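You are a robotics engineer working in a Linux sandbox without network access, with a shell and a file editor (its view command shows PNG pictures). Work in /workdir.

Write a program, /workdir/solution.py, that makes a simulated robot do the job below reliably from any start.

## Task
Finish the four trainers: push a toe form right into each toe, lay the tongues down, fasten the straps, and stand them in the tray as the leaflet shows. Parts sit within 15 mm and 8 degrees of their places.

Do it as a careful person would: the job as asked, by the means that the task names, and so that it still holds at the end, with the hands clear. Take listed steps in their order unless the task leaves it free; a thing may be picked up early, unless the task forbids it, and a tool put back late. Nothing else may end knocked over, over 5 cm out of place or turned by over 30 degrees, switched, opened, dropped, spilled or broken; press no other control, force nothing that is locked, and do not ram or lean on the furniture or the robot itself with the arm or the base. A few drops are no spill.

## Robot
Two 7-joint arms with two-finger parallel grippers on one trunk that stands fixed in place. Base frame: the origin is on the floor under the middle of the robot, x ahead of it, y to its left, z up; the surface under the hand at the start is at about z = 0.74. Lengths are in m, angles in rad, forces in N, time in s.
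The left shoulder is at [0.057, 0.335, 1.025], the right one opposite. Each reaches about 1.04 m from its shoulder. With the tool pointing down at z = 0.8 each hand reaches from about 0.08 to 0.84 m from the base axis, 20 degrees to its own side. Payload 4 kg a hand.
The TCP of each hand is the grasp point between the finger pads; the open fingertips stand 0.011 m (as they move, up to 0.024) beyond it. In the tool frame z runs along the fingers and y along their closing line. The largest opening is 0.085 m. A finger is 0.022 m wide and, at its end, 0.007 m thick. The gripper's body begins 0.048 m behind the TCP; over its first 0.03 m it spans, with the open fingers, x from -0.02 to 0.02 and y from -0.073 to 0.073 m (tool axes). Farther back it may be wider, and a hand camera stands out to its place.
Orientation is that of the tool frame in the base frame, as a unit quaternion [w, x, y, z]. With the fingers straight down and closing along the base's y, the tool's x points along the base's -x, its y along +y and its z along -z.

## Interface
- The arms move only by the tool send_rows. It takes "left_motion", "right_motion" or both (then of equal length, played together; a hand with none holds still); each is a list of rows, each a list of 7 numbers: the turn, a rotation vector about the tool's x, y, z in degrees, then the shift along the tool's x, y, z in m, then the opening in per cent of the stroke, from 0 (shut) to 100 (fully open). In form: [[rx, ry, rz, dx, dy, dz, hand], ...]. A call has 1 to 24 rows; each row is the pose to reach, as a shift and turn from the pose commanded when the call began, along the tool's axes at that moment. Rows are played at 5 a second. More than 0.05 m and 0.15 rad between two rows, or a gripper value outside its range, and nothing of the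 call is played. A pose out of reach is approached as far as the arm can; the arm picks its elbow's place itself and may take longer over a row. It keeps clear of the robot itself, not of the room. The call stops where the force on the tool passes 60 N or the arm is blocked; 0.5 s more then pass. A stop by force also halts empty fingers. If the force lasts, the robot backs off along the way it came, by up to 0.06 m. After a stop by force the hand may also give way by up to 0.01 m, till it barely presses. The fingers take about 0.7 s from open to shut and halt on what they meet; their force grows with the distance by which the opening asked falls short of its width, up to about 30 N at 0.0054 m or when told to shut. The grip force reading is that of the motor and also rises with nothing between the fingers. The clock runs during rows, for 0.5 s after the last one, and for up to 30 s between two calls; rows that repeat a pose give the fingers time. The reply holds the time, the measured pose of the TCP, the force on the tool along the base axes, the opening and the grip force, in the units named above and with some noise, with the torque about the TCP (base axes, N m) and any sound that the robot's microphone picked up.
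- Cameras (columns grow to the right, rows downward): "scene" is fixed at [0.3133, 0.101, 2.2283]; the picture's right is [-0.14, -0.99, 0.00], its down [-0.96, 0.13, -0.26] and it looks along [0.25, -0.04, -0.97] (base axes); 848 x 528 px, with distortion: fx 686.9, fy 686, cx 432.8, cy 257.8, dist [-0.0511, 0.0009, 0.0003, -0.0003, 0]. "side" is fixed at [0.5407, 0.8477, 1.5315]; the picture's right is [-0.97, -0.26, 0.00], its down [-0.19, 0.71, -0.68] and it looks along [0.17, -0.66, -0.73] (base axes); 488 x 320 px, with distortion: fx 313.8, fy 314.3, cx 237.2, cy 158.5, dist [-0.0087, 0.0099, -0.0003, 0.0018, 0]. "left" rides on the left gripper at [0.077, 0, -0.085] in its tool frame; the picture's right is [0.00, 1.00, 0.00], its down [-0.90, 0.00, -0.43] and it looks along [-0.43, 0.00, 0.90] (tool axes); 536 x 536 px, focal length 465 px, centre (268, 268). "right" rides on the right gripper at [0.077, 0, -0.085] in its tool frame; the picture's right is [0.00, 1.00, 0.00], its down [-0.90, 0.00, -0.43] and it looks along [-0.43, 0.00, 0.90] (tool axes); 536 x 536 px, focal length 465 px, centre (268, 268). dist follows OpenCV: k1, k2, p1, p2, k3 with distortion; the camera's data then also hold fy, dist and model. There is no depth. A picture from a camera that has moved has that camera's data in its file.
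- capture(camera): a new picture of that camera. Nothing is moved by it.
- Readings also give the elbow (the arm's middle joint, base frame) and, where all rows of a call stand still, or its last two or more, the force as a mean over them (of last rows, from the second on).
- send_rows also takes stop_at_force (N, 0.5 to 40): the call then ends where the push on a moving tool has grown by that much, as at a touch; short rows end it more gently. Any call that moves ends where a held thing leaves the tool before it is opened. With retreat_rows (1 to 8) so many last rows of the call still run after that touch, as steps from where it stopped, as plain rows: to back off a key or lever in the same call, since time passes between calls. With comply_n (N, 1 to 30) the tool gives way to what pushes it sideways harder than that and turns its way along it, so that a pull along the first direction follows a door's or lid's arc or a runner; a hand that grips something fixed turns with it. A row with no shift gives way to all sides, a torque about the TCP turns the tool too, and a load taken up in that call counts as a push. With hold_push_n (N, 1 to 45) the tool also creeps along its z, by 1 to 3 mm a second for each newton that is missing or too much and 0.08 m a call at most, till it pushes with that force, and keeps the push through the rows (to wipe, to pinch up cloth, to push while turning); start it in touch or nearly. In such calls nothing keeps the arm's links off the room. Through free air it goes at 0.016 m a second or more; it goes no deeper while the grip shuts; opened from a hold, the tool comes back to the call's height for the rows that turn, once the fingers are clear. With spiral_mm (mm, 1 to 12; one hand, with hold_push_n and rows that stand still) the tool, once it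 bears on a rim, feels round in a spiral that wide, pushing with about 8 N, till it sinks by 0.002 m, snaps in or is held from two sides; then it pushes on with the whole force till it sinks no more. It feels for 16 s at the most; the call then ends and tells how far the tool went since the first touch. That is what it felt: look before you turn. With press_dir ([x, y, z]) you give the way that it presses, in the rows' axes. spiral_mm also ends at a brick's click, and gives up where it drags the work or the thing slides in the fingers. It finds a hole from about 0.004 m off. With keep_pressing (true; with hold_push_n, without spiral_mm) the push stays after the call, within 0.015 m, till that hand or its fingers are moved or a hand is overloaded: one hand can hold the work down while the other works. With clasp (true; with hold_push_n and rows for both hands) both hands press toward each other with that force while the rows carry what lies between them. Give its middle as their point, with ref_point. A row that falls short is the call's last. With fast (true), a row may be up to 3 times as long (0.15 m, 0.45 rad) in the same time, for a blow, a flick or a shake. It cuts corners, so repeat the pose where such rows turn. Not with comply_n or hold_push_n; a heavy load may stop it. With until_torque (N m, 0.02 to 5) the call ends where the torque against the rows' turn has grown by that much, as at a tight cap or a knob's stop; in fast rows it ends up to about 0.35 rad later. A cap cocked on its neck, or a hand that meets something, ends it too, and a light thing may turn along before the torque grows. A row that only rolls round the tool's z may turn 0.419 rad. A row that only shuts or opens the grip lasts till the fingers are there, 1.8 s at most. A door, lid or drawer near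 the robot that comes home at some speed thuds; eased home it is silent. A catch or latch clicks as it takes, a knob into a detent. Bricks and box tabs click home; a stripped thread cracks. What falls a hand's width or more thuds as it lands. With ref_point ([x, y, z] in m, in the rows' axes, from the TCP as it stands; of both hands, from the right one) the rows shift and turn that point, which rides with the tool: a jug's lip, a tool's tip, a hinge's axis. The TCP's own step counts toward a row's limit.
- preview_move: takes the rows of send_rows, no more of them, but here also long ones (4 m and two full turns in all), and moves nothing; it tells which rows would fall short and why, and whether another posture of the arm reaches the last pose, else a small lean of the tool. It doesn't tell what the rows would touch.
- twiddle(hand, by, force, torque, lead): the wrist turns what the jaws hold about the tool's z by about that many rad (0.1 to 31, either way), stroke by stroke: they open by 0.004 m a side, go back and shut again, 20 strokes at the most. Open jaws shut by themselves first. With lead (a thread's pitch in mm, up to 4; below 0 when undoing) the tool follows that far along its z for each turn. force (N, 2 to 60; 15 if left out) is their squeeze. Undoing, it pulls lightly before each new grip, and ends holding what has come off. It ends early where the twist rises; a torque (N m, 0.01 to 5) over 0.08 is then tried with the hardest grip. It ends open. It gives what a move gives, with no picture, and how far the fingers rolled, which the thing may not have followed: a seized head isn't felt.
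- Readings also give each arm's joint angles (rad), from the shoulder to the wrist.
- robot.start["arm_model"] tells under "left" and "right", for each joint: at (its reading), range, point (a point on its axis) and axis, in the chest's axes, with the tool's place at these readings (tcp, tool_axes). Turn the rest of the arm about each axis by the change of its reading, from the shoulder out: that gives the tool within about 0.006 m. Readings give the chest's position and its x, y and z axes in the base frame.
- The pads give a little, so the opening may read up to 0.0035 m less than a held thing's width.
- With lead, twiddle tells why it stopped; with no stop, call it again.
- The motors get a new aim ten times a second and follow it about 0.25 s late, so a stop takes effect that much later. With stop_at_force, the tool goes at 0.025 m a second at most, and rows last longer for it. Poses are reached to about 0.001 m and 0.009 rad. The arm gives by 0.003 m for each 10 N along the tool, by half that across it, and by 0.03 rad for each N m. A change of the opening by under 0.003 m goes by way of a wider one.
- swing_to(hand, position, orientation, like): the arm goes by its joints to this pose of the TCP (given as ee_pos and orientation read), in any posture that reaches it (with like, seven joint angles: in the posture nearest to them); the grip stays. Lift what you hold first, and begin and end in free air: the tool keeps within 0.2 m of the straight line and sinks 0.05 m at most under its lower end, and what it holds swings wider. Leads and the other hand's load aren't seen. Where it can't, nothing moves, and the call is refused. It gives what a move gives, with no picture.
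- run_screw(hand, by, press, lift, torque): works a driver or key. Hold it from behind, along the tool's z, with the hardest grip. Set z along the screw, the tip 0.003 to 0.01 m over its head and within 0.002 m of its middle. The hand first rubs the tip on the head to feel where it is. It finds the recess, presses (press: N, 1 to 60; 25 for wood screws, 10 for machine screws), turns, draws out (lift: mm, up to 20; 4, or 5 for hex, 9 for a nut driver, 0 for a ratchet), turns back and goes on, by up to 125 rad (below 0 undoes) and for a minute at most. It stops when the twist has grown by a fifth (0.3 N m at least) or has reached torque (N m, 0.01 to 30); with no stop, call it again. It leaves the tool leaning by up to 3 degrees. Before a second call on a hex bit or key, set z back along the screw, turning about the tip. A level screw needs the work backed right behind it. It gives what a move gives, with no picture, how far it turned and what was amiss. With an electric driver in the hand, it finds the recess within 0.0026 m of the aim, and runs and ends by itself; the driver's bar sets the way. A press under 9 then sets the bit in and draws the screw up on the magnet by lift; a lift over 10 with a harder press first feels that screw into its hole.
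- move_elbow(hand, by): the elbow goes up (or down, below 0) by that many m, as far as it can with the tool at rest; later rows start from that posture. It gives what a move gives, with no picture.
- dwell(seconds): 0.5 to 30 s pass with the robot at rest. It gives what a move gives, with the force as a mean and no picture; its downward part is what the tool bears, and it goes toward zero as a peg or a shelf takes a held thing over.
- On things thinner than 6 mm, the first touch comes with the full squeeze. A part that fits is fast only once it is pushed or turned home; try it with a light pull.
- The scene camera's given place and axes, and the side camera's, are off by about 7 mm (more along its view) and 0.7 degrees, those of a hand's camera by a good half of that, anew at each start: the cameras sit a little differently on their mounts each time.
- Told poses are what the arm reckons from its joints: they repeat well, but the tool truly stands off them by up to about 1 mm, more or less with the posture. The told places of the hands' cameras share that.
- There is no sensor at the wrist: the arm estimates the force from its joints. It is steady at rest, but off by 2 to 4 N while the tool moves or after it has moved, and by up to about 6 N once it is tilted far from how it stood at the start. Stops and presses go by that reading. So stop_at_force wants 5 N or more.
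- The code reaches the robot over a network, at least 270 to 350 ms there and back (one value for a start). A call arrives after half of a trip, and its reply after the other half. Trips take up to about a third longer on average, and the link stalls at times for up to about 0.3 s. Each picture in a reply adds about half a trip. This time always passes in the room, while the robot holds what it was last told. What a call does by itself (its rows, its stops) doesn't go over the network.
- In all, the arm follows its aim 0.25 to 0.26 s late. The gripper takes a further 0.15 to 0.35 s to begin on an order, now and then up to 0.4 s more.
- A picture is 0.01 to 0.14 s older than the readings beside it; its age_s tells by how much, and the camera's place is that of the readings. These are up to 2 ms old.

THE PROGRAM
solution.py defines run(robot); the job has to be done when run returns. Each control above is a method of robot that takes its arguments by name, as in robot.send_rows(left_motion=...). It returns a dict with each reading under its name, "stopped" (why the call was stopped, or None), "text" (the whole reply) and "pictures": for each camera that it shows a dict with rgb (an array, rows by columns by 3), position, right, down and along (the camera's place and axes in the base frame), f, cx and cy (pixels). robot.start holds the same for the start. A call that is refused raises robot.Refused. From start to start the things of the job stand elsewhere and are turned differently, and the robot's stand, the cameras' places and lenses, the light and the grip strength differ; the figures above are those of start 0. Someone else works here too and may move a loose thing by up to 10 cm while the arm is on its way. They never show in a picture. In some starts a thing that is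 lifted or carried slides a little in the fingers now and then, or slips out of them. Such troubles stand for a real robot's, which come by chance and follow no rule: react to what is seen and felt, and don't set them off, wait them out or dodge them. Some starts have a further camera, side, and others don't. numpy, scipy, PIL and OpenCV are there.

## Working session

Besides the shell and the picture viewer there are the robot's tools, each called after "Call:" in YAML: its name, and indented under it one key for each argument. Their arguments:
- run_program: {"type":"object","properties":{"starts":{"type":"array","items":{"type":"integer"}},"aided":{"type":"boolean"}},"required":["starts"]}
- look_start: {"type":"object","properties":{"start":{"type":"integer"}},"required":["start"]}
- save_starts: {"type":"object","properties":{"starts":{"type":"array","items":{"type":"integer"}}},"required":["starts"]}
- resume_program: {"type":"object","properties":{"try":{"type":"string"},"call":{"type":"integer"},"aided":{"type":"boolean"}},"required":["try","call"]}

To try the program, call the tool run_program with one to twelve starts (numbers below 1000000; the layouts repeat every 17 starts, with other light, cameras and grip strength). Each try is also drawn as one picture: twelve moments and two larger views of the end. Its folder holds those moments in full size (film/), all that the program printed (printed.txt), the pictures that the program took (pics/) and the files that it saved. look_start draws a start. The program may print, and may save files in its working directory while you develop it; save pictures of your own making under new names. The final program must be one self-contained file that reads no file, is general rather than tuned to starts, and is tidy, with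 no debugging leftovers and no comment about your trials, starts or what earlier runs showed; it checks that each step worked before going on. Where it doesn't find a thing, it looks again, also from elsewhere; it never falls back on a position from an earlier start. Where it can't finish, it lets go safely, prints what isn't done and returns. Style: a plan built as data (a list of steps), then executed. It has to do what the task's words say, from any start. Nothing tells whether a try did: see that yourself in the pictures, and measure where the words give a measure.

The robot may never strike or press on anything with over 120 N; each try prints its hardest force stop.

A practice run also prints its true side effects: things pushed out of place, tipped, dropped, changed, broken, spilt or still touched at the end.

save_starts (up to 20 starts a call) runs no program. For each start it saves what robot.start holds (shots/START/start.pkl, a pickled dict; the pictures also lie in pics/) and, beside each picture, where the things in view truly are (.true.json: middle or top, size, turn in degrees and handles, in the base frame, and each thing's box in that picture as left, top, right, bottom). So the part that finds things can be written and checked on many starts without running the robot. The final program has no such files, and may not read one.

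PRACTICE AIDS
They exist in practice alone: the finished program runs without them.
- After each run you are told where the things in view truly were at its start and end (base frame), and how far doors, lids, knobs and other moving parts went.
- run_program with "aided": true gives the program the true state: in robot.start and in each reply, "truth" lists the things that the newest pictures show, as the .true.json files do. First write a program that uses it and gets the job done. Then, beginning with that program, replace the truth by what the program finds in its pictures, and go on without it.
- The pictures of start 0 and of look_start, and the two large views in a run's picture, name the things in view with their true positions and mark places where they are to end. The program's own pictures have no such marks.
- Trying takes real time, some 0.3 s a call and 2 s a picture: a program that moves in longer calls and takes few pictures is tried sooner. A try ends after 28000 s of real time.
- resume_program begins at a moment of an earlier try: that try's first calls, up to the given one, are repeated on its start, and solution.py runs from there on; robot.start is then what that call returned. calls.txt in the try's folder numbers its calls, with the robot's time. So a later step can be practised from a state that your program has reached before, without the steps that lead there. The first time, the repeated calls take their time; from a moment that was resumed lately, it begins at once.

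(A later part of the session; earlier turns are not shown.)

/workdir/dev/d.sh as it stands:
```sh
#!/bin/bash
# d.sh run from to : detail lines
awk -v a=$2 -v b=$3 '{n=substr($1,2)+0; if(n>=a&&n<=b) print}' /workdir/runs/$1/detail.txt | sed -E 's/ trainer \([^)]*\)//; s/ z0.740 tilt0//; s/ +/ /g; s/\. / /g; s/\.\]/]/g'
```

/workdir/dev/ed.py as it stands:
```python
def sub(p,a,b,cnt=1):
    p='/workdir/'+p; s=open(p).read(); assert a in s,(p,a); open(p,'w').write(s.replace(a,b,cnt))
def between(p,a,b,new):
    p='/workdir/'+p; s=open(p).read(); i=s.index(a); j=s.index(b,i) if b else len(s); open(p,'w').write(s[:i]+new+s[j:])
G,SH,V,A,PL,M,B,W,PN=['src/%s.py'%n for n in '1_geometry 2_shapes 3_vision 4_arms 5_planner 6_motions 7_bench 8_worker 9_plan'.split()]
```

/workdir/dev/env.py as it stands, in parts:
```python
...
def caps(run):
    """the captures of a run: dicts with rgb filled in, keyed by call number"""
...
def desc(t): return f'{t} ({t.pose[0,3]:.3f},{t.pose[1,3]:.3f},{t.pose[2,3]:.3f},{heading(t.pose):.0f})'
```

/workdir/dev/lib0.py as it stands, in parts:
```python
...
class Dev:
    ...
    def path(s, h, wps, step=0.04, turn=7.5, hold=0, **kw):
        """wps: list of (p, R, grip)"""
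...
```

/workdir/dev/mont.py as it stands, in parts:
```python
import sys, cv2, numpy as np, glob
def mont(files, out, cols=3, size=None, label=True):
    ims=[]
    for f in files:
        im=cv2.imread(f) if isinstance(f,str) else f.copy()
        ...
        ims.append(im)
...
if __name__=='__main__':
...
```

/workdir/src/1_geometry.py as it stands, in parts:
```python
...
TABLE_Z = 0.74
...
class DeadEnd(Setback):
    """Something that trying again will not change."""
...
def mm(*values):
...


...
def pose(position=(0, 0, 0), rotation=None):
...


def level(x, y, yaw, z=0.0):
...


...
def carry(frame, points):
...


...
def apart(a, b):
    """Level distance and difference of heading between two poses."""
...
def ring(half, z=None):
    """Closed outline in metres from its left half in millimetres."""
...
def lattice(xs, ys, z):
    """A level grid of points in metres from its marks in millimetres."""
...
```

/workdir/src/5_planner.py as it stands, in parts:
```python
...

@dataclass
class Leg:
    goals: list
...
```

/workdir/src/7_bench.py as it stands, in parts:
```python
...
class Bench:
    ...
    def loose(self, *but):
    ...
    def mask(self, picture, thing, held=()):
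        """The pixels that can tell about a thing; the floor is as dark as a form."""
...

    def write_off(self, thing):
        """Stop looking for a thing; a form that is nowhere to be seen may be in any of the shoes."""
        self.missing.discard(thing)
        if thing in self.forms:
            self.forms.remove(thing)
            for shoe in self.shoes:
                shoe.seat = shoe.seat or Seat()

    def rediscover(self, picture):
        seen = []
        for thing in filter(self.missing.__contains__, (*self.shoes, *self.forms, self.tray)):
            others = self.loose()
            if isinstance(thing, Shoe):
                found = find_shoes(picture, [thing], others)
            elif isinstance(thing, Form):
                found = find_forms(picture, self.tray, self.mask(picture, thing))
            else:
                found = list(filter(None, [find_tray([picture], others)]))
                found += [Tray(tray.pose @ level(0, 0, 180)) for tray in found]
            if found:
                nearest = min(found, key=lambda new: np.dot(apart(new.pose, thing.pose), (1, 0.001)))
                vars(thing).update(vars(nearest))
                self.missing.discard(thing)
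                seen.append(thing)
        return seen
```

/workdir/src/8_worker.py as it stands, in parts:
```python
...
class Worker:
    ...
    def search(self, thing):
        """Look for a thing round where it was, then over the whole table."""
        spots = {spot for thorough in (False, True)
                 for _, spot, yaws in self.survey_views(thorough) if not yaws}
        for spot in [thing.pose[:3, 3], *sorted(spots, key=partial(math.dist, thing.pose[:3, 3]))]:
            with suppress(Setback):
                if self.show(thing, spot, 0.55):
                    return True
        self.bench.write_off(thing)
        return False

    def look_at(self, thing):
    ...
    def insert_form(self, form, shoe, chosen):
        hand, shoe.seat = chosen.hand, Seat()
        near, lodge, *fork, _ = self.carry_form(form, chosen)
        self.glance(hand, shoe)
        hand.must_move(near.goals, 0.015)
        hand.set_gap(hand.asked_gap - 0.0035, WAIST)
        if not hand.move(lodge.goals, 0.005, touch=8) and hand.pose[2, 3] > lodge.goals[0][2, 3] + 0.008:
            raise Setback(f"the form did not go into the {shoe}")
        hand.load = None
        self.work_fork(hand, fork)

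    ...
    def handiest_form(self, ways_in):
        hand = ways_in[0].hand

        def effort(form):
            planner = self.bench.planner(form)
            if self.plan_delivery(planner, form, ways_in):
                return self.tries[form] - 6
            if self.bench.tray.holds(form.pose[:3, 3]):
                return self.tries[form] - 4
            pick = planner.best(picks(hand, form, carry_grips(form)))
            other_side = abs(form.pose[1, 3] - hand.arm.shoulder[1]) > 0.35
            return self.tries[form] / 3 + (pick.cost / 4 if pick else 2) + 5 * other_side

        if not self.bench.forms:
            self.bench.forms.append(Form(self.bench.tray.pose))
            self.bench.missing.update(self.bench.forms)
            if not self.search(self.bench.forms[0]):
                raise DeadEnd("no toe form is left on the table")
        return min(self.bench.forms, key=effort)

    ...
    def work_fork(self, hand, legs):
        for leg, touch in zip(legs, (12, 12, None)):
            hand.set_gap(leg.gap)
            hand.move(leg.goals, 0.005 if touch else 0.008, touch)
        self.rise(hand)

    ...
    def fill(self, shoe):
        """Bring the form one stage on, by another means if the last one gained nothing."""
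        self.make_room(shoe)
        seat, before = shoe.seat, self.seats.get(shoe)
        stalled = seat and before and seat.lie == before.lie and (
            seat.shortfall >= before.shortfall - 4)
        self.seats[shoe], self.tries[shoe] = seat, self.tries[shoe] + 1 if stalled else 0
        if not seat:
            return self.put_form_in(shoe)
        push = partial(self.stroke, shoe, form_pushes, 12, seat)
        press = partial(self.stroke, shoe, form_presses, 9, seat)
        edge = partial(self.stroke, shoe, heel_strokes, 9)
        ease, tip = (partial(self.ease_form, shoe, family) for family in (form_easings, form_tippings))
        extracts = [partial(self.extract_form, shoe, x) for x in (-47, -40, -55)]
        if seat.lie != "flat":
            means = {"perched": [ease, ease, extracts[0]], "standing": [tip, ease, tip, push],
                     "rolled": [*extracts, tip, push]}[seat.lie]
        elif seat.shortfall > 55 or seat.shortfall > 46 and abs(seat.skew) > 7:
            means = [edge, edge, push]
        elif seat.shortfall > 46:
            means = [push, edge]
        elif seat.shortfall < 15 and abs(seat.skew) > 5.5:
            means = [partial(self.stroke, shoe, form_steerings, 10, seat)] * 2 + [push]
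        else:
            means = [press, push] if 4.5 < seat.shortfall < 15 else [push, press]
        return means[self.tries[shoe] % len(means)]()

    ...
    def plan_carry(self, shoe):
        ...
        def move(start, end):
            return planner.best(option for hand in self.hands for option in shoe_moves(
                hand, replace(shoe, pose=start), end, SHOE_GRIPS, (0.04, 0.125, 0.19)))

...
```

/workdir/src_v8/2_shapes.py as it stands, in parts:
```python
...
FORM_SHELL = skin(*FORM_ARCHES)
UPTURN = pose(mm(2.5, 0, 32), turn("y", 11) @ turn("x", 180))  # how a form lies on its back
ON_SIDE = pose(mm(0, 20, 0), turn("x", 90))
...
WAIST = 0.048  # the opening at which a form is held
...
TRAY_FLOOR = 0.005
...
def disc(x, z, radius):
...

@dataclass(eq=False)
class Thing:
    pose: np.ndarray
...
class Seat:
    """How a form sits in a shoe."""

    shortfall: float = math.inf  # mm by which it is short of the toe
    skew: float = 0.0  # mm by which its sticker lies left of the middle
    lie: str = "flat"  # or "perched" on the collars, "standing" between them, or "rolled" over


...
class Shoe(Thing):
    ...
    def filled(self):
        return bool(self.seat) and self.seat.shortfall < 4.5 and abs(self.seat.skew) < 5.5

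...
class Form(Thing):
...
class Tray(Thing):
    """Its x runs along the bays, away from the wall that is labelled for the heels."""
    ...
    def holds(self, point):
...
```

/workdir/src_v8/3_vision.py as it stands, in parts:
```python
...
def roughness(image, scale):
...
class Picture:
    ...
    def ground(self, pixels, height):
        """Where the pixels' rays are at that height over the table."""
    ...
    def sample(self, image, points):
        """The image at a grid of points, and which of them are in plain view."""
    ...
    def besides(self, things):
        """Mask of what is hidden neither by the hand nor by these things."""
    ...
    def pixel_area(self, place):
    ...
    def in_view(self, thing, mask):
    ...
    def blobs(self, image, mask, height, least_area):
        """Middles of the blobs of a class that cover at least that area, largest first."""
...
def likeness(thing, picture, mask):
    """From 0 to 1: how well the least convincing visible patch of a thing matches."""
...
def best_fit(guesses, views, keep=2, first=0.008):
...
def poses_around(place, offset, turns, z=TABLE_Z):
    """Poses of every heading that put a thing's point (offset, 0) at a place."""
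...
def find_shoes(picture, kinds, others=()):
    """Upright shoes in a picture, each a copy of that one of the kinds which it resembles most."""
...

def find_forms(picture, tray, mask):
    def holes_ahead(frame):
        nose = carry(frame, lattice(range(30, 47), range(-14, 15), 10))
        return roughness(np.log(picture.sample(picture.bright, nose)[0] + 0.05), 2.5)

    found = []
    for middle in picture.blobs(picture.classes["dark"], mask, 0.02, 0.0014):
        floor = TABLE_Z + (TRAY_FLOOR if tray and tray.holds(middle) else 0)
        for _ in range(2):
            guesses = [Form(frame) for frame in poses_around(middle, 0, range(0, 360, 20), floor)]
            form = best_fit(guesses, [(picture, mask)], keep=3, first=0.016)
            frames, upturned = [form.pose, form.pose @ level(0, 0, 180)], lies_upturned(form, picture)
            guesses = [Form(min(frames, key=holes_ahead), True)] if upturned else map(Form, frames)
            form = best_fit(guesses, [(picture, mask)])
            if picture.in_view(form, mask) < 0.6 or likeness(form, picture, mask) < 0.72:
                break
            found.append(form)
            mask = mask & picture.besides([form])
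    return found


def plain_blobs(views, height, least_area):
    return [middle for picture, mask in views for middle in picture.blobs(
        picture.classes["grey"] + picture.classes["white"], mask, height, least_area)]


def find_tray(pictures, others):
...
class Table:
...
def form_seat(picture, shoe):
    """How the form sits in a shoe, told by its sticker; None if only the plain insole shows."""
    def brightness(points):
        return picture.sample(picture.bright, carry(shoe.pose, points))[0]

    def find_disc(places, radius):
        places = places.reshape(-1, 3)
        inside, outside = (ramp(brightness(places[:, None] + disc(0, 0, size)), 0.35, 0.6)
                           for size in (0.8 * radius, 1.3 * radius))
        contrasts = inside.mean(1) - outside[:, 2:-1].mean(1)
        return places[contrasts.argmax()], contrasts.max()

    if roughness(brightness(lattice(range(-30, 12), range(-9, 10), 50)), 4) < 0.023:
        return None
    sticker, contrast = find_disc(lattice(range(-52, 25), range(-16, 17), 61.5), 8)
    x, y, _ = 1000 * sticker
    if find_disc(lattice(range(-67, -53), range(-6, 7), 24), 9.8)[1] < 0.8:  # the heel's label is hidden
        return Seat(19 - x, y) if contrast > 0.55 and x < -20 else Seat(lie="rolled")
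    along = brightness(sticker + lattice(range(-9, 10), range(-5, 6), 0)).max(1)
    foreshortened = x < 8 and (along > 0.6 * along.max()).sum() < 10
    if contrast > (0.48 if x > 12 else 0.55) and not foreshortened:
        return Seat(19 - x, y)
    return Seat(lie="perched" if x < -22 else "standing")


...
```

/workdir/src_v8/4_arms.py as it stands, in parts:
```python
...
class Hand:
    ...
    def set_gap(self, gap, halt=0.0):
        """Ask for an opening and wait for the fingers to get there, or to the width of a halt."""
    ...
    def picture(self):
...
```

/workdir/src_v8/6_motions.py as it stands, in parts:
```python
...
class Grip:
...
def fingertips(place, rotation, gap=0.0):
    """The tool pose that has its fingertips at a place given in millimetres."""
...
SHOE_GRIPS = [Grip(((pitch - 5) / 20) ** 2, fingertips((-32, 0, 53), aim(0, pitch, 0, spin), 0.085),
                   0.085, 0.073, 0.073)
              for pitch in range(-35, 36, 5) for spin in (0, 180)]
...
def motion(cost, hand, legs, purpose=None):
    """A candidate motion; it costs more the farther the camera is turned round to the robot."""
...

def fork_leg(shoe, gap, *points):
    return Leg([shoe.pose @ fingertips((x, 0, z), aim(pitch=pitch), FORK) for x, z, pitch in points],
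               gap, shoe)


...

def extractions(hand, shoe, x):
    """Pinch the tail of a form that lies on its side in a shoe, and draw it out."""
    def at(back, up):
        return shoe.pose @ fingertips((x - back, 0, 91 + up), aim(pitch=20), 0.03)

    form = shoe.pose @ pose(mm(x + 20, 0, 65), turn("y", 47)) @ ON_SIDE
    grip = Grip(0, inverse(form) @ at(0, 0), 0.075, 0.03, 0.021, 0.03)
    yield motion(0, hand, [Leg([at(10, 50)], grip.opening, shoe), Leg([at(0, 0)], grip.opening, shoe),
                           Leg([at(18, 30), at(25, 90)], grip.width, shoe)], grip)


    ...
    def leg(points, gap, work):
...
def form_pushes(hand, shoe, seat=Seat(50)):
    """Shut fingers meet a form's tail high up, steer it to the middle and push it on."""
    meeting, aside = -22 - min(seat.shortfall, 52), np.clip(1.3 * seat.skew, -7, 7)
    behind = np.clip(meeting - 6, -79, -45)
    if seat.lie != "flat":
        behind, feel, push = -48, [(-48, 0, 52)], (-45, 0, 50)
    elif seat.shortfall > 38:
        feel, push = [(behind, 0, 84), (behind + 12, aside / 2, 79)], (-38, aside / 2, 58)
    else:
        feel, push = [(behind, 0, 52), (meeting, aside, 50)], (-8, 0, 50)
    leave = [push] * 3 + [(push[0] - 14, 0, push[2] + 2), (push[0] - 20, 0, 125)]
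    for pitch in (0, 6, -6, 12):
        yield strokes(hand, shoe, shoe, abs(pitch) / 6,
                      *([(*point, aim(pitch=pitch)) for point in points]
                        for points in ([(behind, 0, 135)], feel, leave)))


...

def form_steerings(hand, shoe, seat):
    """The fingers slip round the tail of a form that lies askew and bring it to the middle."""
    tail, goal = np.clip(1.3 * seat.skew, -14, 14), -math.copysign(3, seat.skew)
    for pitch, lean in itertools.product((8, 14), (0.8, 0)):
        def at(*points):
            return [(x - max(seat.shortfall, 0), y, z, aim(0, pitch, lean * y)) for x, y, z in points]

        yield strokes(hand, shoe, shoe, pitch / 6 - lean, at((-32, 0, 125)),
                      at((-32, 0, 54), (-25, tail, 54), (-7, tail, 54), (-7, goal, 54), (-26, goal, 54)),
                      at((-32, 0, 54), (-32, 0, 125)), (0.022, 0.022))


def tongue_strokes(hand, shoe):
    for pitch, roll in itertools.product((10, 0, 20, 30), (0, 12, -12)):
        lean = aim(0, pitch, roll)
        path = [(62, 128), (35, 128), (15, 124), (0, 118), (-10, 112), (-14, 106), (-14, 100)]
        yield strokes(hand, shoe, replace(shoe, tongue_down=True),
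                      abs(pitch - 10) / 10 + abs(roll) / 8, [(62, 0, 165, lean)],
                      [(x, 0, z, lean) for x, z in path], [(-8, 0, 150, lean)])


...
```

```bash
cd /workdir && cat dev/p.sh; cat > dev/p.sh <<'E'
#!/bin/bash
# p.sh run from to : printed lines between two call numbers
awk -v a=${2:-0} -v b=${3:-99999} '{ if (match($0,/#[0-9]+/)) n=substr($0,RSTART+1,RLENGTH-1)+0; if (n>=a&&n<=b&&NF) print }' /workdir/runs/$1/printed.txt | grep -v "^       state" | sed -E 's/ trainer//g; s/np.float64//g; s/ +/ /g; s/the force on the tool changed by as much as was asked.*got/TOUCH/; s/ z0.740 tilt0//' | cut -c1-${W:-170}
E
dev/p.sh 034_start124 505 640 | head -60
```

```text
#!/bin/bash
# p.sh run [from] [to]
cut -c1-400 /workdir/runs/$1/printed.txt | sed 's/the force on the tool changed by as much as was asked; the commanded pose now lies on the row.s line, as far along as the tool got/TOUCH/; s/; the commanded pose is now the measured one//; s/ trainer//g; s/send_rows stopped in //; s/ z0.740 tilt0//' | grep -v '^ *\.*$' | sed -z 's/\n *state/ =/g' | sed -n "${2:-1},${3:-\$}p" | cut -c1-200
 #505 saw green left (0.708,-0.380,-21) err(-0.2,0.0,0.1) T/S [-0.0, -0.0] form [51. -1. 43.] t1 y0
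 #508 saw tray (0.715,0.082,1) err(0.5,1.4,-0.4)
#508 t1193 move_shoe green left [right cost 1.5 at [ 0.677 -0.368 0.864] yaw -21 tilt 5 roll 0]
 #515 TRUE MOVE toe form2 [ 0.755 -0.4 0.783] -> [ 0.74 -0.388 0.783] yaw -116.0 tilt 1
 #515 send_rows stopped in row 10 (right hand): the held thing left the tool; the commanded pose is now the measured one [0.7, 1.5, 2.0]
 INHAND #515 t1210 move_shoe:2023 r [ 0.677 -0.368 0.904] g0.0 F[0.7, 1.5, 2.0] inhand [ -16. 3. -100.] dtilt -0 dyaw -2
green left in its bay: the right hand was stopped on its way
#515 t1210 recover
#518 t1215 search green left
 #522 saw green left (0.694,-0.371,-22) err(0.2,0.0,0.8) T/S [-0.0, -0.0] form [49. 2. 43.] t1 y-3
 #525 saw tray (0.715,0.082,1) err(0.5,1.4,-0.4)
#525 t1228 move_shoe green left [right cost 1.5 at [ 0.664 -0.359 0.864] yaw -22 tilt 5 roll 0]
 #539 saw green left (0.716,0.030,0) err(0.1,0.1,0.2) z0.745 tilt0 T/S [-0.0, -0.0] form [49. 3. 48.] t1 y-3
 #541 saw green right (0.705,-0.220,-7) err(0.9,0.8,-0.4) T/S [-0.0, -0.0] form [51. 0. 43.] t1 y-2
 #544 saw tray (0.715,0.082,1) err(0.5,1.4,-0.4)
#544 t1272 move_shoe green right [right cost 1.1 at [ 0.671 -0.216 0.864] yaw -7 tilt 10 roll 0]
 #558 saw green right (0.718,-0.072,1) err(0.7,0.8,-0.5) z0.745 tilt0 T/S [-0.0, -0.0] form [51. 0. 48.] t1 y-2
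 #561 saw blue right (0.694,0.489,-1) err(0.9,1.1,-0.4) T/S [-0.0, -0.0] form [51. 1. 43.] t1 y-1
 #563 saw tray (0.715,0.083,1) err(0.5,1.5,-0.3)
#563 t1313 move_shoe blue right [left cost 1.9 at [0.66 0.49 0.864] yaw -1 tilt 10 roll 0]
 #576 saw blue right (0.713,0.136,1) err(1.3,1.1,-0.4) z0.745 tilt0 T/S [-0.0, -0.0] form [51. 1. 48.] t1 y-1
 #578 saw blue left (0.716,0.373,7) err(0.5,0.6,0.3) T/S [-0.0, -0.0] form [50. 2. 43.] t1 y-1
 #580 saw tray (0.715,0.082,1) err(0.5,1.0,-0.4)
#580 t1352 move_shoe blue left [left cost 1.6 at [0.682 0.368 0.864] yaw 7 tilt 10 roll 0]
 #586 TRUE MOVE toe form1 [0.764 0.379 0.783] -> [0.75 0.373 0.783] yaw -85.0 tilt 1
 INHAND #586 t1366 move_shoe:2023 l [0.682 0.368 0.844] g62.5 F[0.9, 0.8, 0.4] inhand [-16. -1. -41.] dtilt -0 dyaw -1
 #587 TRUE MOVE pair tray [0.714 0.081 0.752] -> [ 0.706 -0.015 0.752] yaw -90.0 tilt 0
 #587 TRUE MOVE toe form0 [0.763 0.137 0.788] -> [0.756 0.04 0.788] yaw -91.0 tilt 1
 #587 TRUE MOVE blue right [0.712 0.135 0.798] -> [0.705 0.039 0.798] yaw -90.0 tilt 0
 #587 TRUE MOVE toe form1 [0.75 0.373 0.783] -> [0.748 0.237 0.783] yaw -91.0 tilt 1
 #587 TRUE MOVE green left [0.716 0.03 0.798] -> [ 0.707 -0.066 0.798] yaw -91.0 tilt 0
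 #587 TRUE MOVE toe form2 [0.765 0.033 0.788] -> [ 0.755 -0.064 0.788] yaw -95.0 tilt 1
 #587 TRUE MOVE green right [ 0.717 -0.073 0.798] -> [ 0.706 -0.169 0.798] yaw -90.0 tilt 0
 #587 TRUE MOVE toe form3 [ 0.768 -0.072 0.788] -> [ 0.757 -0.168 0.788] yaw -92.0 tilt 1
 #588 send_rows stopped in row 3 (left hand): TOUCH [0.4, 3.8, 1.0]
 #593 saw blue left (0.698,0.239,0) err(0.9,0.3,0.1) T/S [-0.0, -0.0] form [50. -2. 43.] t1 y-1
#593 t1376 search blue right
 #597 saw tray (0.706,-0.014,-0) err(-0.1,1.3,-0.2)
#597 t1383 move_shoe blue left [left cost 0.5 at [0.665 0.239 0.869] yaw 0 tilt 5 roll 0]
 INHAND #603 t1397 move_shoe:2023 l [0.665 0.239 0.844] g73.3 F[0.5, 0.8, -4.1] inhand [-1. -0. -5.] dtilt -0 dyaw 0
 #605 send_rows stopped in row 8 (left hand): TOUCH [1.6, 2.1, -1.4]
 #610 saw blue left (0.707,0.143,0) err(1.5,0.8,0.4) z0.745 tilt0 T/S [-0.0, -0.0] form [50. -2. 48.] t1 y-1
 #613 saw green left (0.707,-0.168,2) err(-0.4,-102.2,2.5) z0.745 tilt0 T/S [-0.0] form [48. 3. 48.] t1 y-4
 #615 saw green left (0.708,-0.168,2) err(0.5,-101.7,2.5) z0.745 tilt0 T/S [-0.0] form [48. 3. 48.] t1 y-4
 #617 saw green left (0.707,-0.168,2) err(0.1,-102.2,2.9) z0.745 tilt0 T/S [-0.0] form [48. 3. 48.] t1 y-4
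 #619 saw tray (0.706,-0.013,-0) err(-0.1,1.8,-0.2)
#619 t1424 move_shoe green left None
green left in its bay: found no way to move the green left
#619 t1424 recover
 #621 saw green left (0.707,-0.168,2) err(0.1,-102.2,2.5) z0.745 tilt0 T/S [-0.0] form [48. 3. 48.] t1 y-4
 #623 saw tray (0.705,-0.014,-0) err(-1.1,1.3,-0.2)
#623 t1433 move_shoe green left None
green left in its bay: found no way to move the green left
#623 t1433 recover
 #625 saw green left (0.708,-0.168,2) err(0.6,-101.9,2.5) z0.745 tilt0 T/S [-0.0] form [48. 3. 48.] t1 y-4
 #627 saw tray (0.705,-0.014,-0) err(-1.1,1.3,-0.2)
#627 t1441 move_shoe green left None
green left in its bay: found no way to move the green left
#627 t1441 recover
 #629 saw green left (0.707,-0.168,2) err(-0.4,-102.4,2.5) z0.745 tilt0 T/S [-0.0] form [48. 3. 48.] t1 y-4
```

```bash
cd /workdir && dev/p.sh 034_start131 205 260 | head -40; ls runs/034_start131/cap_2[1-5]*; cat dev/show.py
```

```text
 #207 send_rows stopped in row 17 (left hand): the held thing left the tool; the commanded pose is now the measured one [2.9, 1.5, -1.7]
 INHAND #207 t459 carry_form:1764 l [0.762 0.234 0.836] g44.1 F[2.9, 1.5, -1.7] inhand [ 3. -51. -63.] dtilt 166 dyaw -155
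toe form in the blue right: the left hand was stopped on its way
#207 t459 recover
#210 t464 search form
 #215 saw blue right (0.655,0.543,9) err(0.4,-0.0,0.4) T/S [60.0, 86.0]
#215 t478 put_form_in blue right
 #217 saw form (0.846,0.293,-89) err(-1.3,0.4,-1.6)
#217 t483 nudge_form form -> (0.829,0.288,-71)[left cost 0.3 at [0.88 0.344 0.82 ] yaw -3 tilt 20 roll 0]
 #224 TRUE MOVE toe form1 [0.847 0.293 0.76 ] -> [0.836 0.289 0.76 ] yaw -156.0 tilt 0
 #229 saw form (0.835,0.290,-66) err(-0.5,0.8,0.0)
#229 t510 move_form form [left cost 12.0 at [0.837 0.287 0.83 ] yaw -66 tilt 30 roll 0]
 #235 TRUE MOVE toe form0 [0.809 0.232 0.751] -> [0.802 0.236 0.753] yaw -167.0 tilt 165
 #244 saw form (0.700,0.137,-12) err(0.7,-0.3,-2.1) z0.745 tilt0
#244 t545 move_form form [left cost 9.5 at [0.711 0.134 0.834] yaw -12 tilt 10 roll 0]
 #250 TRUE MOVE toe form0 [0.726 0.077 0.768] -> [0.727 0.08 0.774] yaw -112.0 tilt 151
 INHAND #251 t566 carry_form:1764 l [0.601 0.13 0.809] g45.1 F[1.8, 1.7, 0.6] inhand [107. -1. -25.] dtilt -0 dyaw -13
toe form in the blue right: the left hand has no proper hold
#251 t566 recover
#254 t572 search form
runs/034_start131/cap_213.pkl
runs/034_start131/cap_215.pkl
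runs/034_start131/cap_217.pkl
runs/034_start131/cap_222.pkl
runs/034_start131/cap_229.pkl
runs/034_start131/cap_233.pkl
runs/034_start131/cap_244.pkl
runs/034_start131/cap_248.pkl
runs/034_start131/cap_257.pkl
runs/034_start131/cap_259.pkl
import sys; sys.path.insert(0,'/workdir/dev')
from env import *
# show.py cols size run:n,n,n run:n ...
ims=[]
for a in sys.argv[3:]:
    run,ns=a.split(':'); C=caps(run)
    for n in ns.split(','):
        im=cv2.imread(C[int(n)]['png']); cv2.putText(im,f'{run[4:]} #{n}',(5,20),0,0.7,(0,0,255),2); ims.append(cv2.resize(im,(int(sys.argv[2]),)*2,interpolation=cv2.INTER_AREA))
c=int(sys.argv[1]); ims+=[np.zeros_like(ims[0])]*(-len(ims)%c)
cv2.imwrite('/workdir/v/show.png',np.vstack([np.hstack(ims[i:i+c]) for i in range(0,len(ims),c)]))
```

```bash
cd /workdir && python3 dev/show.py 3 450 034_start131:213,244,257; cd dev; python3 - <<'E'
from env import *
C=caps('034_start131')
for n in (213,215,229,244,257,259,290):
    if n in C: print(n,[(desc(Form(**v)),v['upturned']) for k,v in C[n]['things'] if k=='Form'],[(t['centre'],t['yaw'],t['tilt']) for t in C[n]['truth'] if t['name']=='toe form' and t['centre'][1]>0])
E
```

```text
213 [('form (0.843,0.291,0.740,-91)', False), ('form (0.852,-0.359,0.740,-96)', False)] [([0.811, 0.237, 0.752], -146.0, 169), ([0.847, 0.293, 0.76], -177.0, 0)]
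215 [('form (0.843,0.291,0.740,-91)', False), ('form (0.852,-0.359,0.740,-96)', False), ('form (0.810,0.238,0.740,123)', True)] [([0.811, 0.237, 0.752], -146.0, 169), ([0.847, 0.293, 0.76], -177.0, 0)]
229 [('form (0.829,0.288,0.740,-71)', False), ('form (0.852,-0.359,0.740,-96)', False), ('form (0.810,0.238,0.740,123)', True)] [([0.809, 0.232, 0.751], -150.0, 169), ([0.836, 0.289, 0.76], -156.0, 0)]
244 [('form (0.852,-0.359,0.740,-96)', False), ('form (0.810,0.238,0.740,123)', True), ('form (0.701,0.137,0.745,-11)', False)] [([0.726, 0.077, 0.768], -111.0, 163), ([0.699, 0.137, 0.765], -100.0, 0)]
257 [('form (0.852,-0.359,0.740,-96)', False), ('form (0.724,0.079,0.745,159)', True)] [([0.724, 0.078, 0.767], -114.0, 163), ([0.697, 0.136, 0.765], -99.0, 0)]
259 [('form (0.852,-0.359,0.740,-96)', False)] [([0.724, 0.078, 0.767], -114.0, 163), ([0.697, 0.136, 0.765], -99.0, 0)]
```

View /workdir/v/show.png

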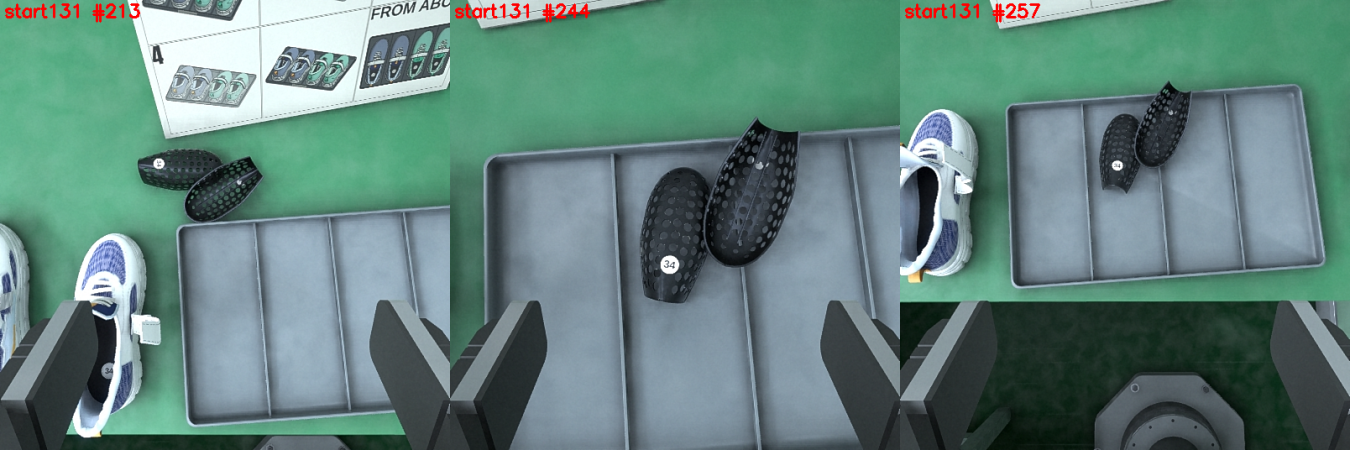

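```bash
cd /workdir && for s in 128 140 136 131; do echo == $s; for n in $(grep -A1 extract_form runs/034_start$s/printed.txt | grep move_form | sed -E 's/#([0-9]+) .*/\1/' | head -$([ $s = 128 ] && echo 3 || echo 5)); do echo "-- $(grep "^#$n .*extract_form" runs/034_start$s/printed.txt)"; dev/d.sh 034_start$s $((n+1)) $((n+14)) | grep "carry_form:\|move_form:" | tail -n +2 | sed -E 's/\| .* T\/S \[[^]]*\]//; s/ t[0-9]+ (carry|move)_form//' | cut -c1-150 | head -7; done; done
```

```text
== 128
-- #71 t192 extract_form blue right trainer -47
#76:1758 l [0.62 0.556 0.853] g75.2 F[1.0, 0.0, 0.8]  form [-45 -2 72] t93 y-84
#77:1760 l [0.62 0.556 0.853] g9.2 F[2.1, -0.5, 1.6]  form [-46 -13 72] t117 y-129
#78:1760 l [0.62 0.556 0.853] g9.2 F[1.9, -0.8, 0.3]  form [-46 -13 72] t117 y-129
-- #114 t275 extract_form blue right trainer -40
#119:1758 l [0.59 0.57 0.851] g75.2 F[0.9, -1.7, 1.6]  form [-35 -5 70] t104 y-105
#120:1760 l [0.589 0.57 0.852] g8.8 F[1.5, -1.1, 0.2]  form [-34 -6 72] t128 y-155
#121:1760 l [0.589 0.57 0.852] g8.4 F[1.7, -0.9, 1.6]  form [-34 -6 72] t128 y-155
#122:1760 l [0.589 0.57 0.852] g8.4 F[1.9, -0.7, 2.3]  form [-34 -6 71] t128 y-155
-- #158 t359 extract_form blue right trainer -55
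#163:1758 l [0.552 0.578 0.849] g75.2 F[2.1, -0.1, 2.2]  form [-36 -4 63] t122 y-171
#164:1760 l [0.552 0.577 0.854] g29.2 F[-1.9, -4.1, 7.6]  form [-30 -3 63] t120 y178
#165:1764 l [0.545 0.572 0.867] g12.4 F[-1.0, -3.0, 1.4] inhand [30 11 1] dtilt 25 dyaw 179  form [-29 0 65] t115 y177
== 140
-- #151 t378 extract_form green left trainer -47
#156:1758 r [ 0.664 -0.332 0.854] g75.1 F[-0.3, -2.1, 1.5]  form [-29 3 66] t100 y100
#157:1760 r [ 0.664 -0.332 0.854] g8.8 F[0.7, -3.4, 1.2]  form [-28 6 65] t126 y157
#158:1760 r [ 0.664 -0.332 0.854] g8.8 F[0.6, -3.4, 1.1]  form [-28 6 65] t126 y157
-- #194 t455 extract_form green left trainer -40
#199:1758 r [ 0.67 -0.36 0.851] g75.1 F[0.3, -1.1, 2.2]  form [-34 3 59] t129 y177
#200:1760 r [ 0.67 -0.361 0.856] g43.2 F[-2.5, -2.4, 7.9]  form [-30 6 59] t128 y163
#201:1760 r [ 0.671 -0.361 0.856] g43.2 F[-1.4, -2.2, 7.6]  form [-29 6 59] t128 y163
#202:1764 r [ 0.682 -0.025 0.944] g42.9 F[1.9, -2.6, 1.3] inhand [ -1 -16 -6] dtilt 54 dyaw 169
#203:1764 r [0.653 0.004 0.838] g42.9 F[0.4, -1.1, 1.1] inhand [ -1 -16 -7] dtilt 56 dyaw 169
#204:1771 r [0.653 0.004 0.825] g42.9 F[0.5, -2.1, 1.2] inhand [ -1 -16 -7] dtilt 56 dyaw 169
#205:1772 r [0.654 0.004 0.812] g42.4 F[0.6, -0.5, 2.8] inhand [ 0 -15 -6] dtilt 58 dyaw 170
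-- #359 t833 extract_form green right trainer -47
#364:1758 r [ 0.639 -0.219 0.853] g74.9 F[0.7, -2.0, 0.7]  form [-25 6 66] t101 y112
#365:1760 r [ 0.639 -0.22 0.854] g15.1 F[0.2, -1.4, 3.9]  form [-22 5 66] t111 y131
#366:1760 r [ 0.639 -0.22 0.854] g15.1 F[0.4, -1.9, 3.7]  form [-22 5 66] t111 y131
#367:1764 r [0.653 0.005 0.838] g15.1 F[0.8, -0.9, 2.9] inhand [-0 -1 10] dtilt 34 dyaw 149
#368:1771 r [0.654 0.005 0.824] g15.1 F[0.9, -2.1, 3.3] inhand [-1 -1 10] dtilt 34 dyaw 149
#369:1772 r [0.653 0.004 0.813] g15.1 F[0.7, -2.8, 2.6] inhand [-1 -0 10] dtilt 34 dyaw 149
#371:1774 r [0.653 0.005 0.863] g74.9 F[1.8, -1.6, 0.1]
== 136
-- #119 t299 extract_form blue right trainer -47
#124:1758 l [0.62 0.541 0.851] g74.8 F[0.2, -1.5, 0.2]  form [-29 -5 67] t104 y-107
#125:1760 l [0.62 0.541 0.852] g15.1 F[0.2, -3.8, 2.2]  form [-23 -6 66] t111 y-128
#126:1760 l [0.62 0.54 0.852] g15.1 F[-0.8, -3.9, 2.3]  form [-23 -6 66] t111 y-128
#127:1764 l [0.648 0.135 0.944] g15.1 F[-0.3, -1.9, -1.8] inhand [ -2 0 -10] dtilt 34 dyaw -149
#128:1764 l [0.647 0.134 0.838] g15.1 F[-1.4, -2.1, -0.2] inhand [ -2 0 -10] dtilt 34 dyaw -149
#129:1771 l [0.647 0.133 0.824] g15.1 F[-0.1, -0.8, 0.7] inhand [ -3 0 -11] dtilt 34 dyaw -149
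#130:1772 l [0.648 0.133 0.813] g15.1 F[-1.0, -0.9, 0.7] inhand [ -2 0 -11] dtilt 34 dyaw -149
== 131
-- #98 t240 extract_form green left trainer -47
#103:1758 r [ 0.608 -0.373 0.852] g75.2 F[2.3, -2.0, 0.2] 
#104:1760 r [ 0.616 -0.372 0.87 ] g12.4 F[7.8, -0.6, 20.2] 
#105:1760 r [ 0.616 -0.372 0.87 ] g7.6 F[6.4, -0.5, 21.1] 
```

```bash
cd /workdir
python3 - <<'E'
import sys; sys.path.insert(0,'dev')
from ed import *
sub(W,"        hand.set_gap(hand.asked_gap - 0.0035, WAIST)\n","")
# seat: tail position
sub(SH,"    skew: float = 0.0  # mm by which its sticker lies left of the middle","    skew: float = 0.0  # mm by which its tail lies left of the middle")
sub(SH,"abs(self.seat.skew) < 5.5","abs(self.seat.skew) < 7")
sub(SH,"UPTURN = pose(","TAIL_HOLES = ring([(-6.7, 7.6, -1.5), (-17, 7.4, -2.5), (-4.4, 14.7, -8.5), (-14, 13, -9.5)])  # from the sticker\nUPTURN = pose(")
sub(V,'''    if roughness(brightness(lattice(range(-30, 12)''','''    def tail_offset():
        frames = [level(*sticker[:2] + mm(x, y / 2), yaw, sticker[2])
                  for x in range(-2, 3) for y in range(-4, 5) for yaw in range(-18, 19, 2)]
        shade = np.log(np.minimum(picture.bright, 0.6))
        holes = np.array([carry(shoe.pose @ frame, TAIL_HOLES) for frame in frames])
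        shades = picture.sample(shade - cv2.GaussianBlur(shade, (0, 0), 3.5), holes)[0]
        return 1000 * carry(frames[shades.mean(1).argmin()], mm(-26, 0, 0))[1]

    if roughness(brightness(lattice(range(-30, 12)''')
sub(V,"return Seat(19 - x, y) if contrast","return Seat(19 - x, 1.3 * y) if contrast")
sub(V,"        return Seat(19 - x, y)\n","        return Seat(19 - x, tail_offset() if x > 8 else 1.3 * y)\n")
sub(M,"np.clip(1.3 * seat.skew, -7, 7)","np.clip(seat.skew, -7, 7)")
between(M,"def form_steerings(","def tongue_strokes(","")
sub(M,'''def fork_leg(shoe, gap, *points):
    return Leg([shoe.pose @ fingertips((x, 0, z),''','''def fork_leg(shoe, gap, *points, y=0):
    return Leg([shoe.pose @ fingertips((x, y, z),''')
sub(M,"def extractions(",'''def form_steerings(hand, shoe):
    """The fingers open round the tail of a form that lies askew and bring it to the middle."""
    x, side = -11 - max(shoe.seat.shortfall, 0), math.copysign(1, shoe.seat.skew)
    yield motion(0, hand, [fork_leg(shoe, 0.008, (x - 24, 125, 6), (x - 20, 56, 6)),
                           fork_leg(shoe, 0.034, (x - 16, 56, 6), (x, 56, 6), y=2 * side),
                           fork_leg(shoe, 0.017, (x, 56, 6), y=-3 * side),
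                           fork_leg(shoe, 0.021, (x - 20, 56, 6), y=-side),
                           fork_leg(shoe, 0.008, (x - 24, 125, 6))])


def extractions(''')
sub(M,"0.075, 0.03, 0.021, 0.03)","0.075, 0.03, 0.026, 0.03)")
sub(M,"0.085, 0.073, 0.073)","0.085, 0.073, 0.073, 0.003)")
sub(W,"abs(seat.skew) > 7:\n            means = [edge, edge, push]","abs(seat.skew) > 9.5:\n            means = [edge, edge, push]")
sub(W,'''seat.shortfall < 15 and abs(seat.skew) > 5.5:
            means = [partial(self.stroke, shoe, form_steerings, 10, seat)] * 2 + [push]''','''seat.shortfall < 11 and abs(seat.skew) >= 7:
            means = [steer, steer, push]''')
sub(W,'''        ease, tip = (partial(self.ease_form, shoe, family) for family in (form_easings, form_tippings))
        extracts = [partial(self.extract_form, shoe, x) for x in (-47, -40, -55)]''','''        ease, tip, steer = (partial(self.ease_form, shoe, family)
                            for family in (form_easings, form_tippings, form_steerings))
        extracts = [partial(self.extract_form, shoe, x) for x in (-45, -38, -54, -62)]''')
sub(W,'''"rolled": [*extracts, tip, push]}''','''"rolled": extracts}''')
sub(W,'''        for leg, touch in zip(legs, (12, 12, None)):
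            hand.set_gap(leg.gap)
            hand.move(leg.goals, 0.005 if touch else 0.008, touch)
''','''        for leg in legs:
            hand.set_gap(leg.gap)
            hand.move(leg.goals, *((0.008, None) if leg in legs[-2:] else (0.005, 12)))
''')
sub(W,"near, lodge, *fork, _ = self","near, lodge, *fork = self")
sub(PL,"@dataclass\nclass Leg:","@dataclass(eq=False)\nclass Leg:")
sub(W,"SHOE_GRIPS, (0.04, 0.125, 0.19)))","SHOE_GRIPS, (0.05, 0.13, 0.19)))")
# searches
sub(W,'''                    return True
        self.bench.write_off(thing)''','''                    return True
            if isinstance(thing, Form) and not self.bench.lacks_forms():
                break
        self.bench.write_off(thing)''')
between(W,"        if not self.bench.forms:\n            self.bench.forms.append","        return min(self.bench.forms, key=effort)",'''        if self.bench.lacks_forms():
            self.bench.forms.append(stray := Form(self.bench.tray.pose))
            self.bench.missing.add(stray)
            self.search(stray)
        if not self.bench.forms:
            raise DeadEnd("no toe form is left on the table")
''')
between(B,"    def write_off(","    def rediscover(",'''    def lacks_forms(self):
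        return len(set(self.forms) - self.missing) < sum(not shoe.seat for shoe in self.shoes)

    def write_off(self, thing):
        """Stop looking for a thing; a form that is nowhere to be seen may be in any of the shoes."""
        self.missing.discard(thing)
        if thing in self.forms:
            self.forms.remove(thing)
            for shoe in self.shoes if self.lacks_forms() else ():
                shoe.seat = shoe.seat or Seat()

''')
between(B,"    def rediscover(",None,'''    def rediscover(self, picture):
        """Return the missing things that a picture shows; forms that nobody expected are noted too."""
        def claim(thing, found):
            nearest = min(found, key=lambda new: np.dot(apart(new.pose, thing.pose), (1, 0.0003)))
            found.remove(nearest)
            vars(thing).update(vars(nearest))
            self.missing.discard(thing)

        sought = set(self.missing)
        for shoe in self.shoes:
            if shoe in sought and (found := find_shoes(picture, [shoe], self.loose())):
                claim(shoe, found)
        if self.tray in sought and (tray := find_tray([picture], self.loose())):
            claim(self.tray, [tray, Tray(tray.pose @ level(0, 0, 180))])
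        found = find_forms(picture, self.tray, self.mask(picture, Form(None)))
        while found and (lost := self.missing.intersection(self.forms)):
            claim(min(lost, key=lambda form: min(apart(form.pose, new.pose) for new in found)), found)
        self.forms += [] if self.missing else found
        return list(sought - self.missing)


''')
between(V,"def find_forms(","def plain_blobs(",'''def find_stickers(picture, mask):
    """Places of the small bright spots that have dark all round them."""
    _, _, stats, middles = cv2.connectedComponentsWithStats(np.uint8((picture.bright > 1.2) & mask))
    places = picture.ground(middles[1:], 0.04)
    return [place for place, pixels in zip(places, stats[1:, cv2.CC_STAT_AREA])
            if 5e-5 < pixels * picture.pixel_area(place) < 4e-4
            and picture.sample(picture.classes["dark"], place + disc(0, 0, 14)[None])[0].mean() > 0.6]


def find_forms(picture, tray, mask):
    """Upright forms by their stickers, then upturned ones in the dark that is left."""
    def fitted(place, offset, upturned):
        floor = TABLE_Z + (TRAY_FLOOR if tray and tray.holds(place) else 0)
        guesses = [Form(frame, upturned) for frame in poses_around(place, offset, range(0, 360, 15), floor)]
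        return best_fit(guesses, [(picture, mask & picture.besides(found))], 3, 0.016 if upturned else 0.004)

    def holes_ahead(frame):
        nose = carry(frame, lattice(range(30, 47), range(-14, 15), 10))
        return roughness(np.log(picture.sample(picture.bright, nose)[0] + 0.05), 2.5)

    def convinces(form):
        own = mask & picture.besides(other for other in found if other is not form)
        return picture.in_view(form, own) > 0.6 and likeness(form, picture, own) > 0.72

    found = []
    for sticker in find_stickers(picture, mask):
        found.append(fitted(sticker, -0.031, False))
    for middle in picture.blobs(picture.classes["dark"], mask & picture.besides(found), 0.02, 0.0014):
        frame = fitted(middle, 0, True).pose
        guess = Form(min(frame, frame @ level(0, 0, 180), key=holes_ahead), True)
        found.append(best_fit([guess], [(picture, mask & picture.besides(found))]))
    return list(filter(convinces, found))


''')
E
cat dev/t_up.py; cat dev/t_track.py | head -50
```

```text
import sys; sys.path.insert(0,'/workdir/dev')
from env import *
from multiprocessing import Pool
def one(run):
    out=[]; seen=Counter(); table=layout(int(run.split('start')[1])%17)[4]
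    for n,d in caps(run).items():
        if d['load'] or np.allclose(d['mount'],CAMERA_MOUNT) or 'glance' in d['tag']: continue
        P=None; found=None
        B=Bench(); B.table=table
        B.shoes=[Shoe(**v) for k,v in d['things'] if k=='Shoe']; B.tray=([Tray(**v) for k,v in d['things'] if k=='Tray'] or [None])[0]
        for t in d['truth']:
            if t['name']!='toe form' or t['centre'][2]>0.778 or t['centre'][2]<0.7: continue
            up=t['tilt']>90
            f=Form(level(*t['centre'][:2],t['yaw']+(-90 if up else 90),0.74 if t['centre'][2]<0.763 else 0.745),up)
            if seen[tuple(t['centre'])]>=(4 if up else 1): continue
            P=P or pic_of(d); mask=B.mask(P,f)
            if P.in_view(f,mask)<0.7: continue
            seen[tuple(t['centre'])]+=1
            if found is None: found=find_forms(P,B.tray,mask)
            g=min(found,key=lambda g:apart(g.pose,f.pose)[0],default=None)
            if g is None or apart(g.pose,f.pose)[0]>0.03: out.append((False,up,run,n,t['tilt'],'NOT FOUND',round(P.in_view(f,mask),2))); continue
            dd,a=apart(g.pose,f.pose)
            out.append((g.upturned==up and dd<0.006 and a<8,up,run,n,t['tilt'],g.upturned,round(float(likeness(g,P,mask)),2),(1000*carry(inverse(f.pose),g.pose[:3,3])[:2]).round(),round(a),round(P.in_view(f,mask),2)))
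    return out
runs=[r.split('/')[-1] for r in sorted(glob.glob('/workdir/runs/03[12]_start*')+glob.glob('/workdir/runs/028_start*'))]
with Pool(2) as p: R=sum(p.map(one,runs),[])
print(len(R))
for r in R:
    if not r[0] or r[1]: print(*r)
import sys; sys.path.insert(0,'/workdir/dev')
from env import *
ims=[]
for run in sys.argv[1:]:
    E=[]; tot=0; iv=[]
    for k,(n,d) in enumerate(caps(run).items()):
        if not d['tag'].startswith(('look_at','search')) or d['load']: continue
        if 'put_in_tray' not in d['tag'] and k%3: continue
        P=pic_of(d); B=Bench(); T={t['name']:t for t in d['truth']}; tot+=1
        for kk,v in d['things']:
            t=globals()[kk](**v)
            if kk=='Shoe':
                if str(t) in T: t.pose=true_pose(T[str(t)])
                B.shoes.append(t)
            elif kk=='Tray':
                B.tray=t
                if 'pair tray' in T: t.pose=true_pose(T['pair tray'])
        B.forms=[Form(true_pose(t)) for t in d['truth'] if t['name']=='toe form' and t['centre'][2]<0.77 and t['tilt']<10]
        B.tray=tray=B.tray or tray
        before={t:t.pose for t in B.things()}; B.rediscover=lambda p:[]
        seen=B.track(P,B.tray)
        if d['tag'].startswith('look_at<put_in'): iv.append((round(P.in_view(B.tray,P.free|True),2),round(float(likeness(B.tray,P,P.besides(B.loose()))),2)))
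        if B.tray in seen: E.append(np.round(np.array(apart(B.tray.pose,before[B.tray]))*(1000,1),1).tolist())
        bad=[('miss',str(t),round(float(likeness(t,P,P.besides(B.loose(t)))),2)) for t in B.missing]+[('moved',str(t),np.round(apart(t.pose,before[t]),3)) for t in B.loose() if t.pose is not before[t]]
        if bad:
            print('  ',run[9:],n,d['tag'][:20],bad); ims.append(cv2.resize(overlay(P,rgb_of(d),list(before)),(320,320),interpolation=cv2.INTER_AREA)); cv2.putText(ims[-1],run[9:]+' '+str(n),(5,20),0,0.7,(0,0,255),2)
    print(run,tot,'tray max',np.max(E,0),'n',len(E),'iv',iv[:8])
ims=ims[::max(1,len(ims)//15)][:15]
if ims:
    ims+=[np.zeros_like(ims[0])]*(-len(ims)%5)
    cv2.imwrite('/workdir/v/show.png',np.vstack([np.hstack(ims[i:i+5]) for i in range(0,len(ims),5)]))
```

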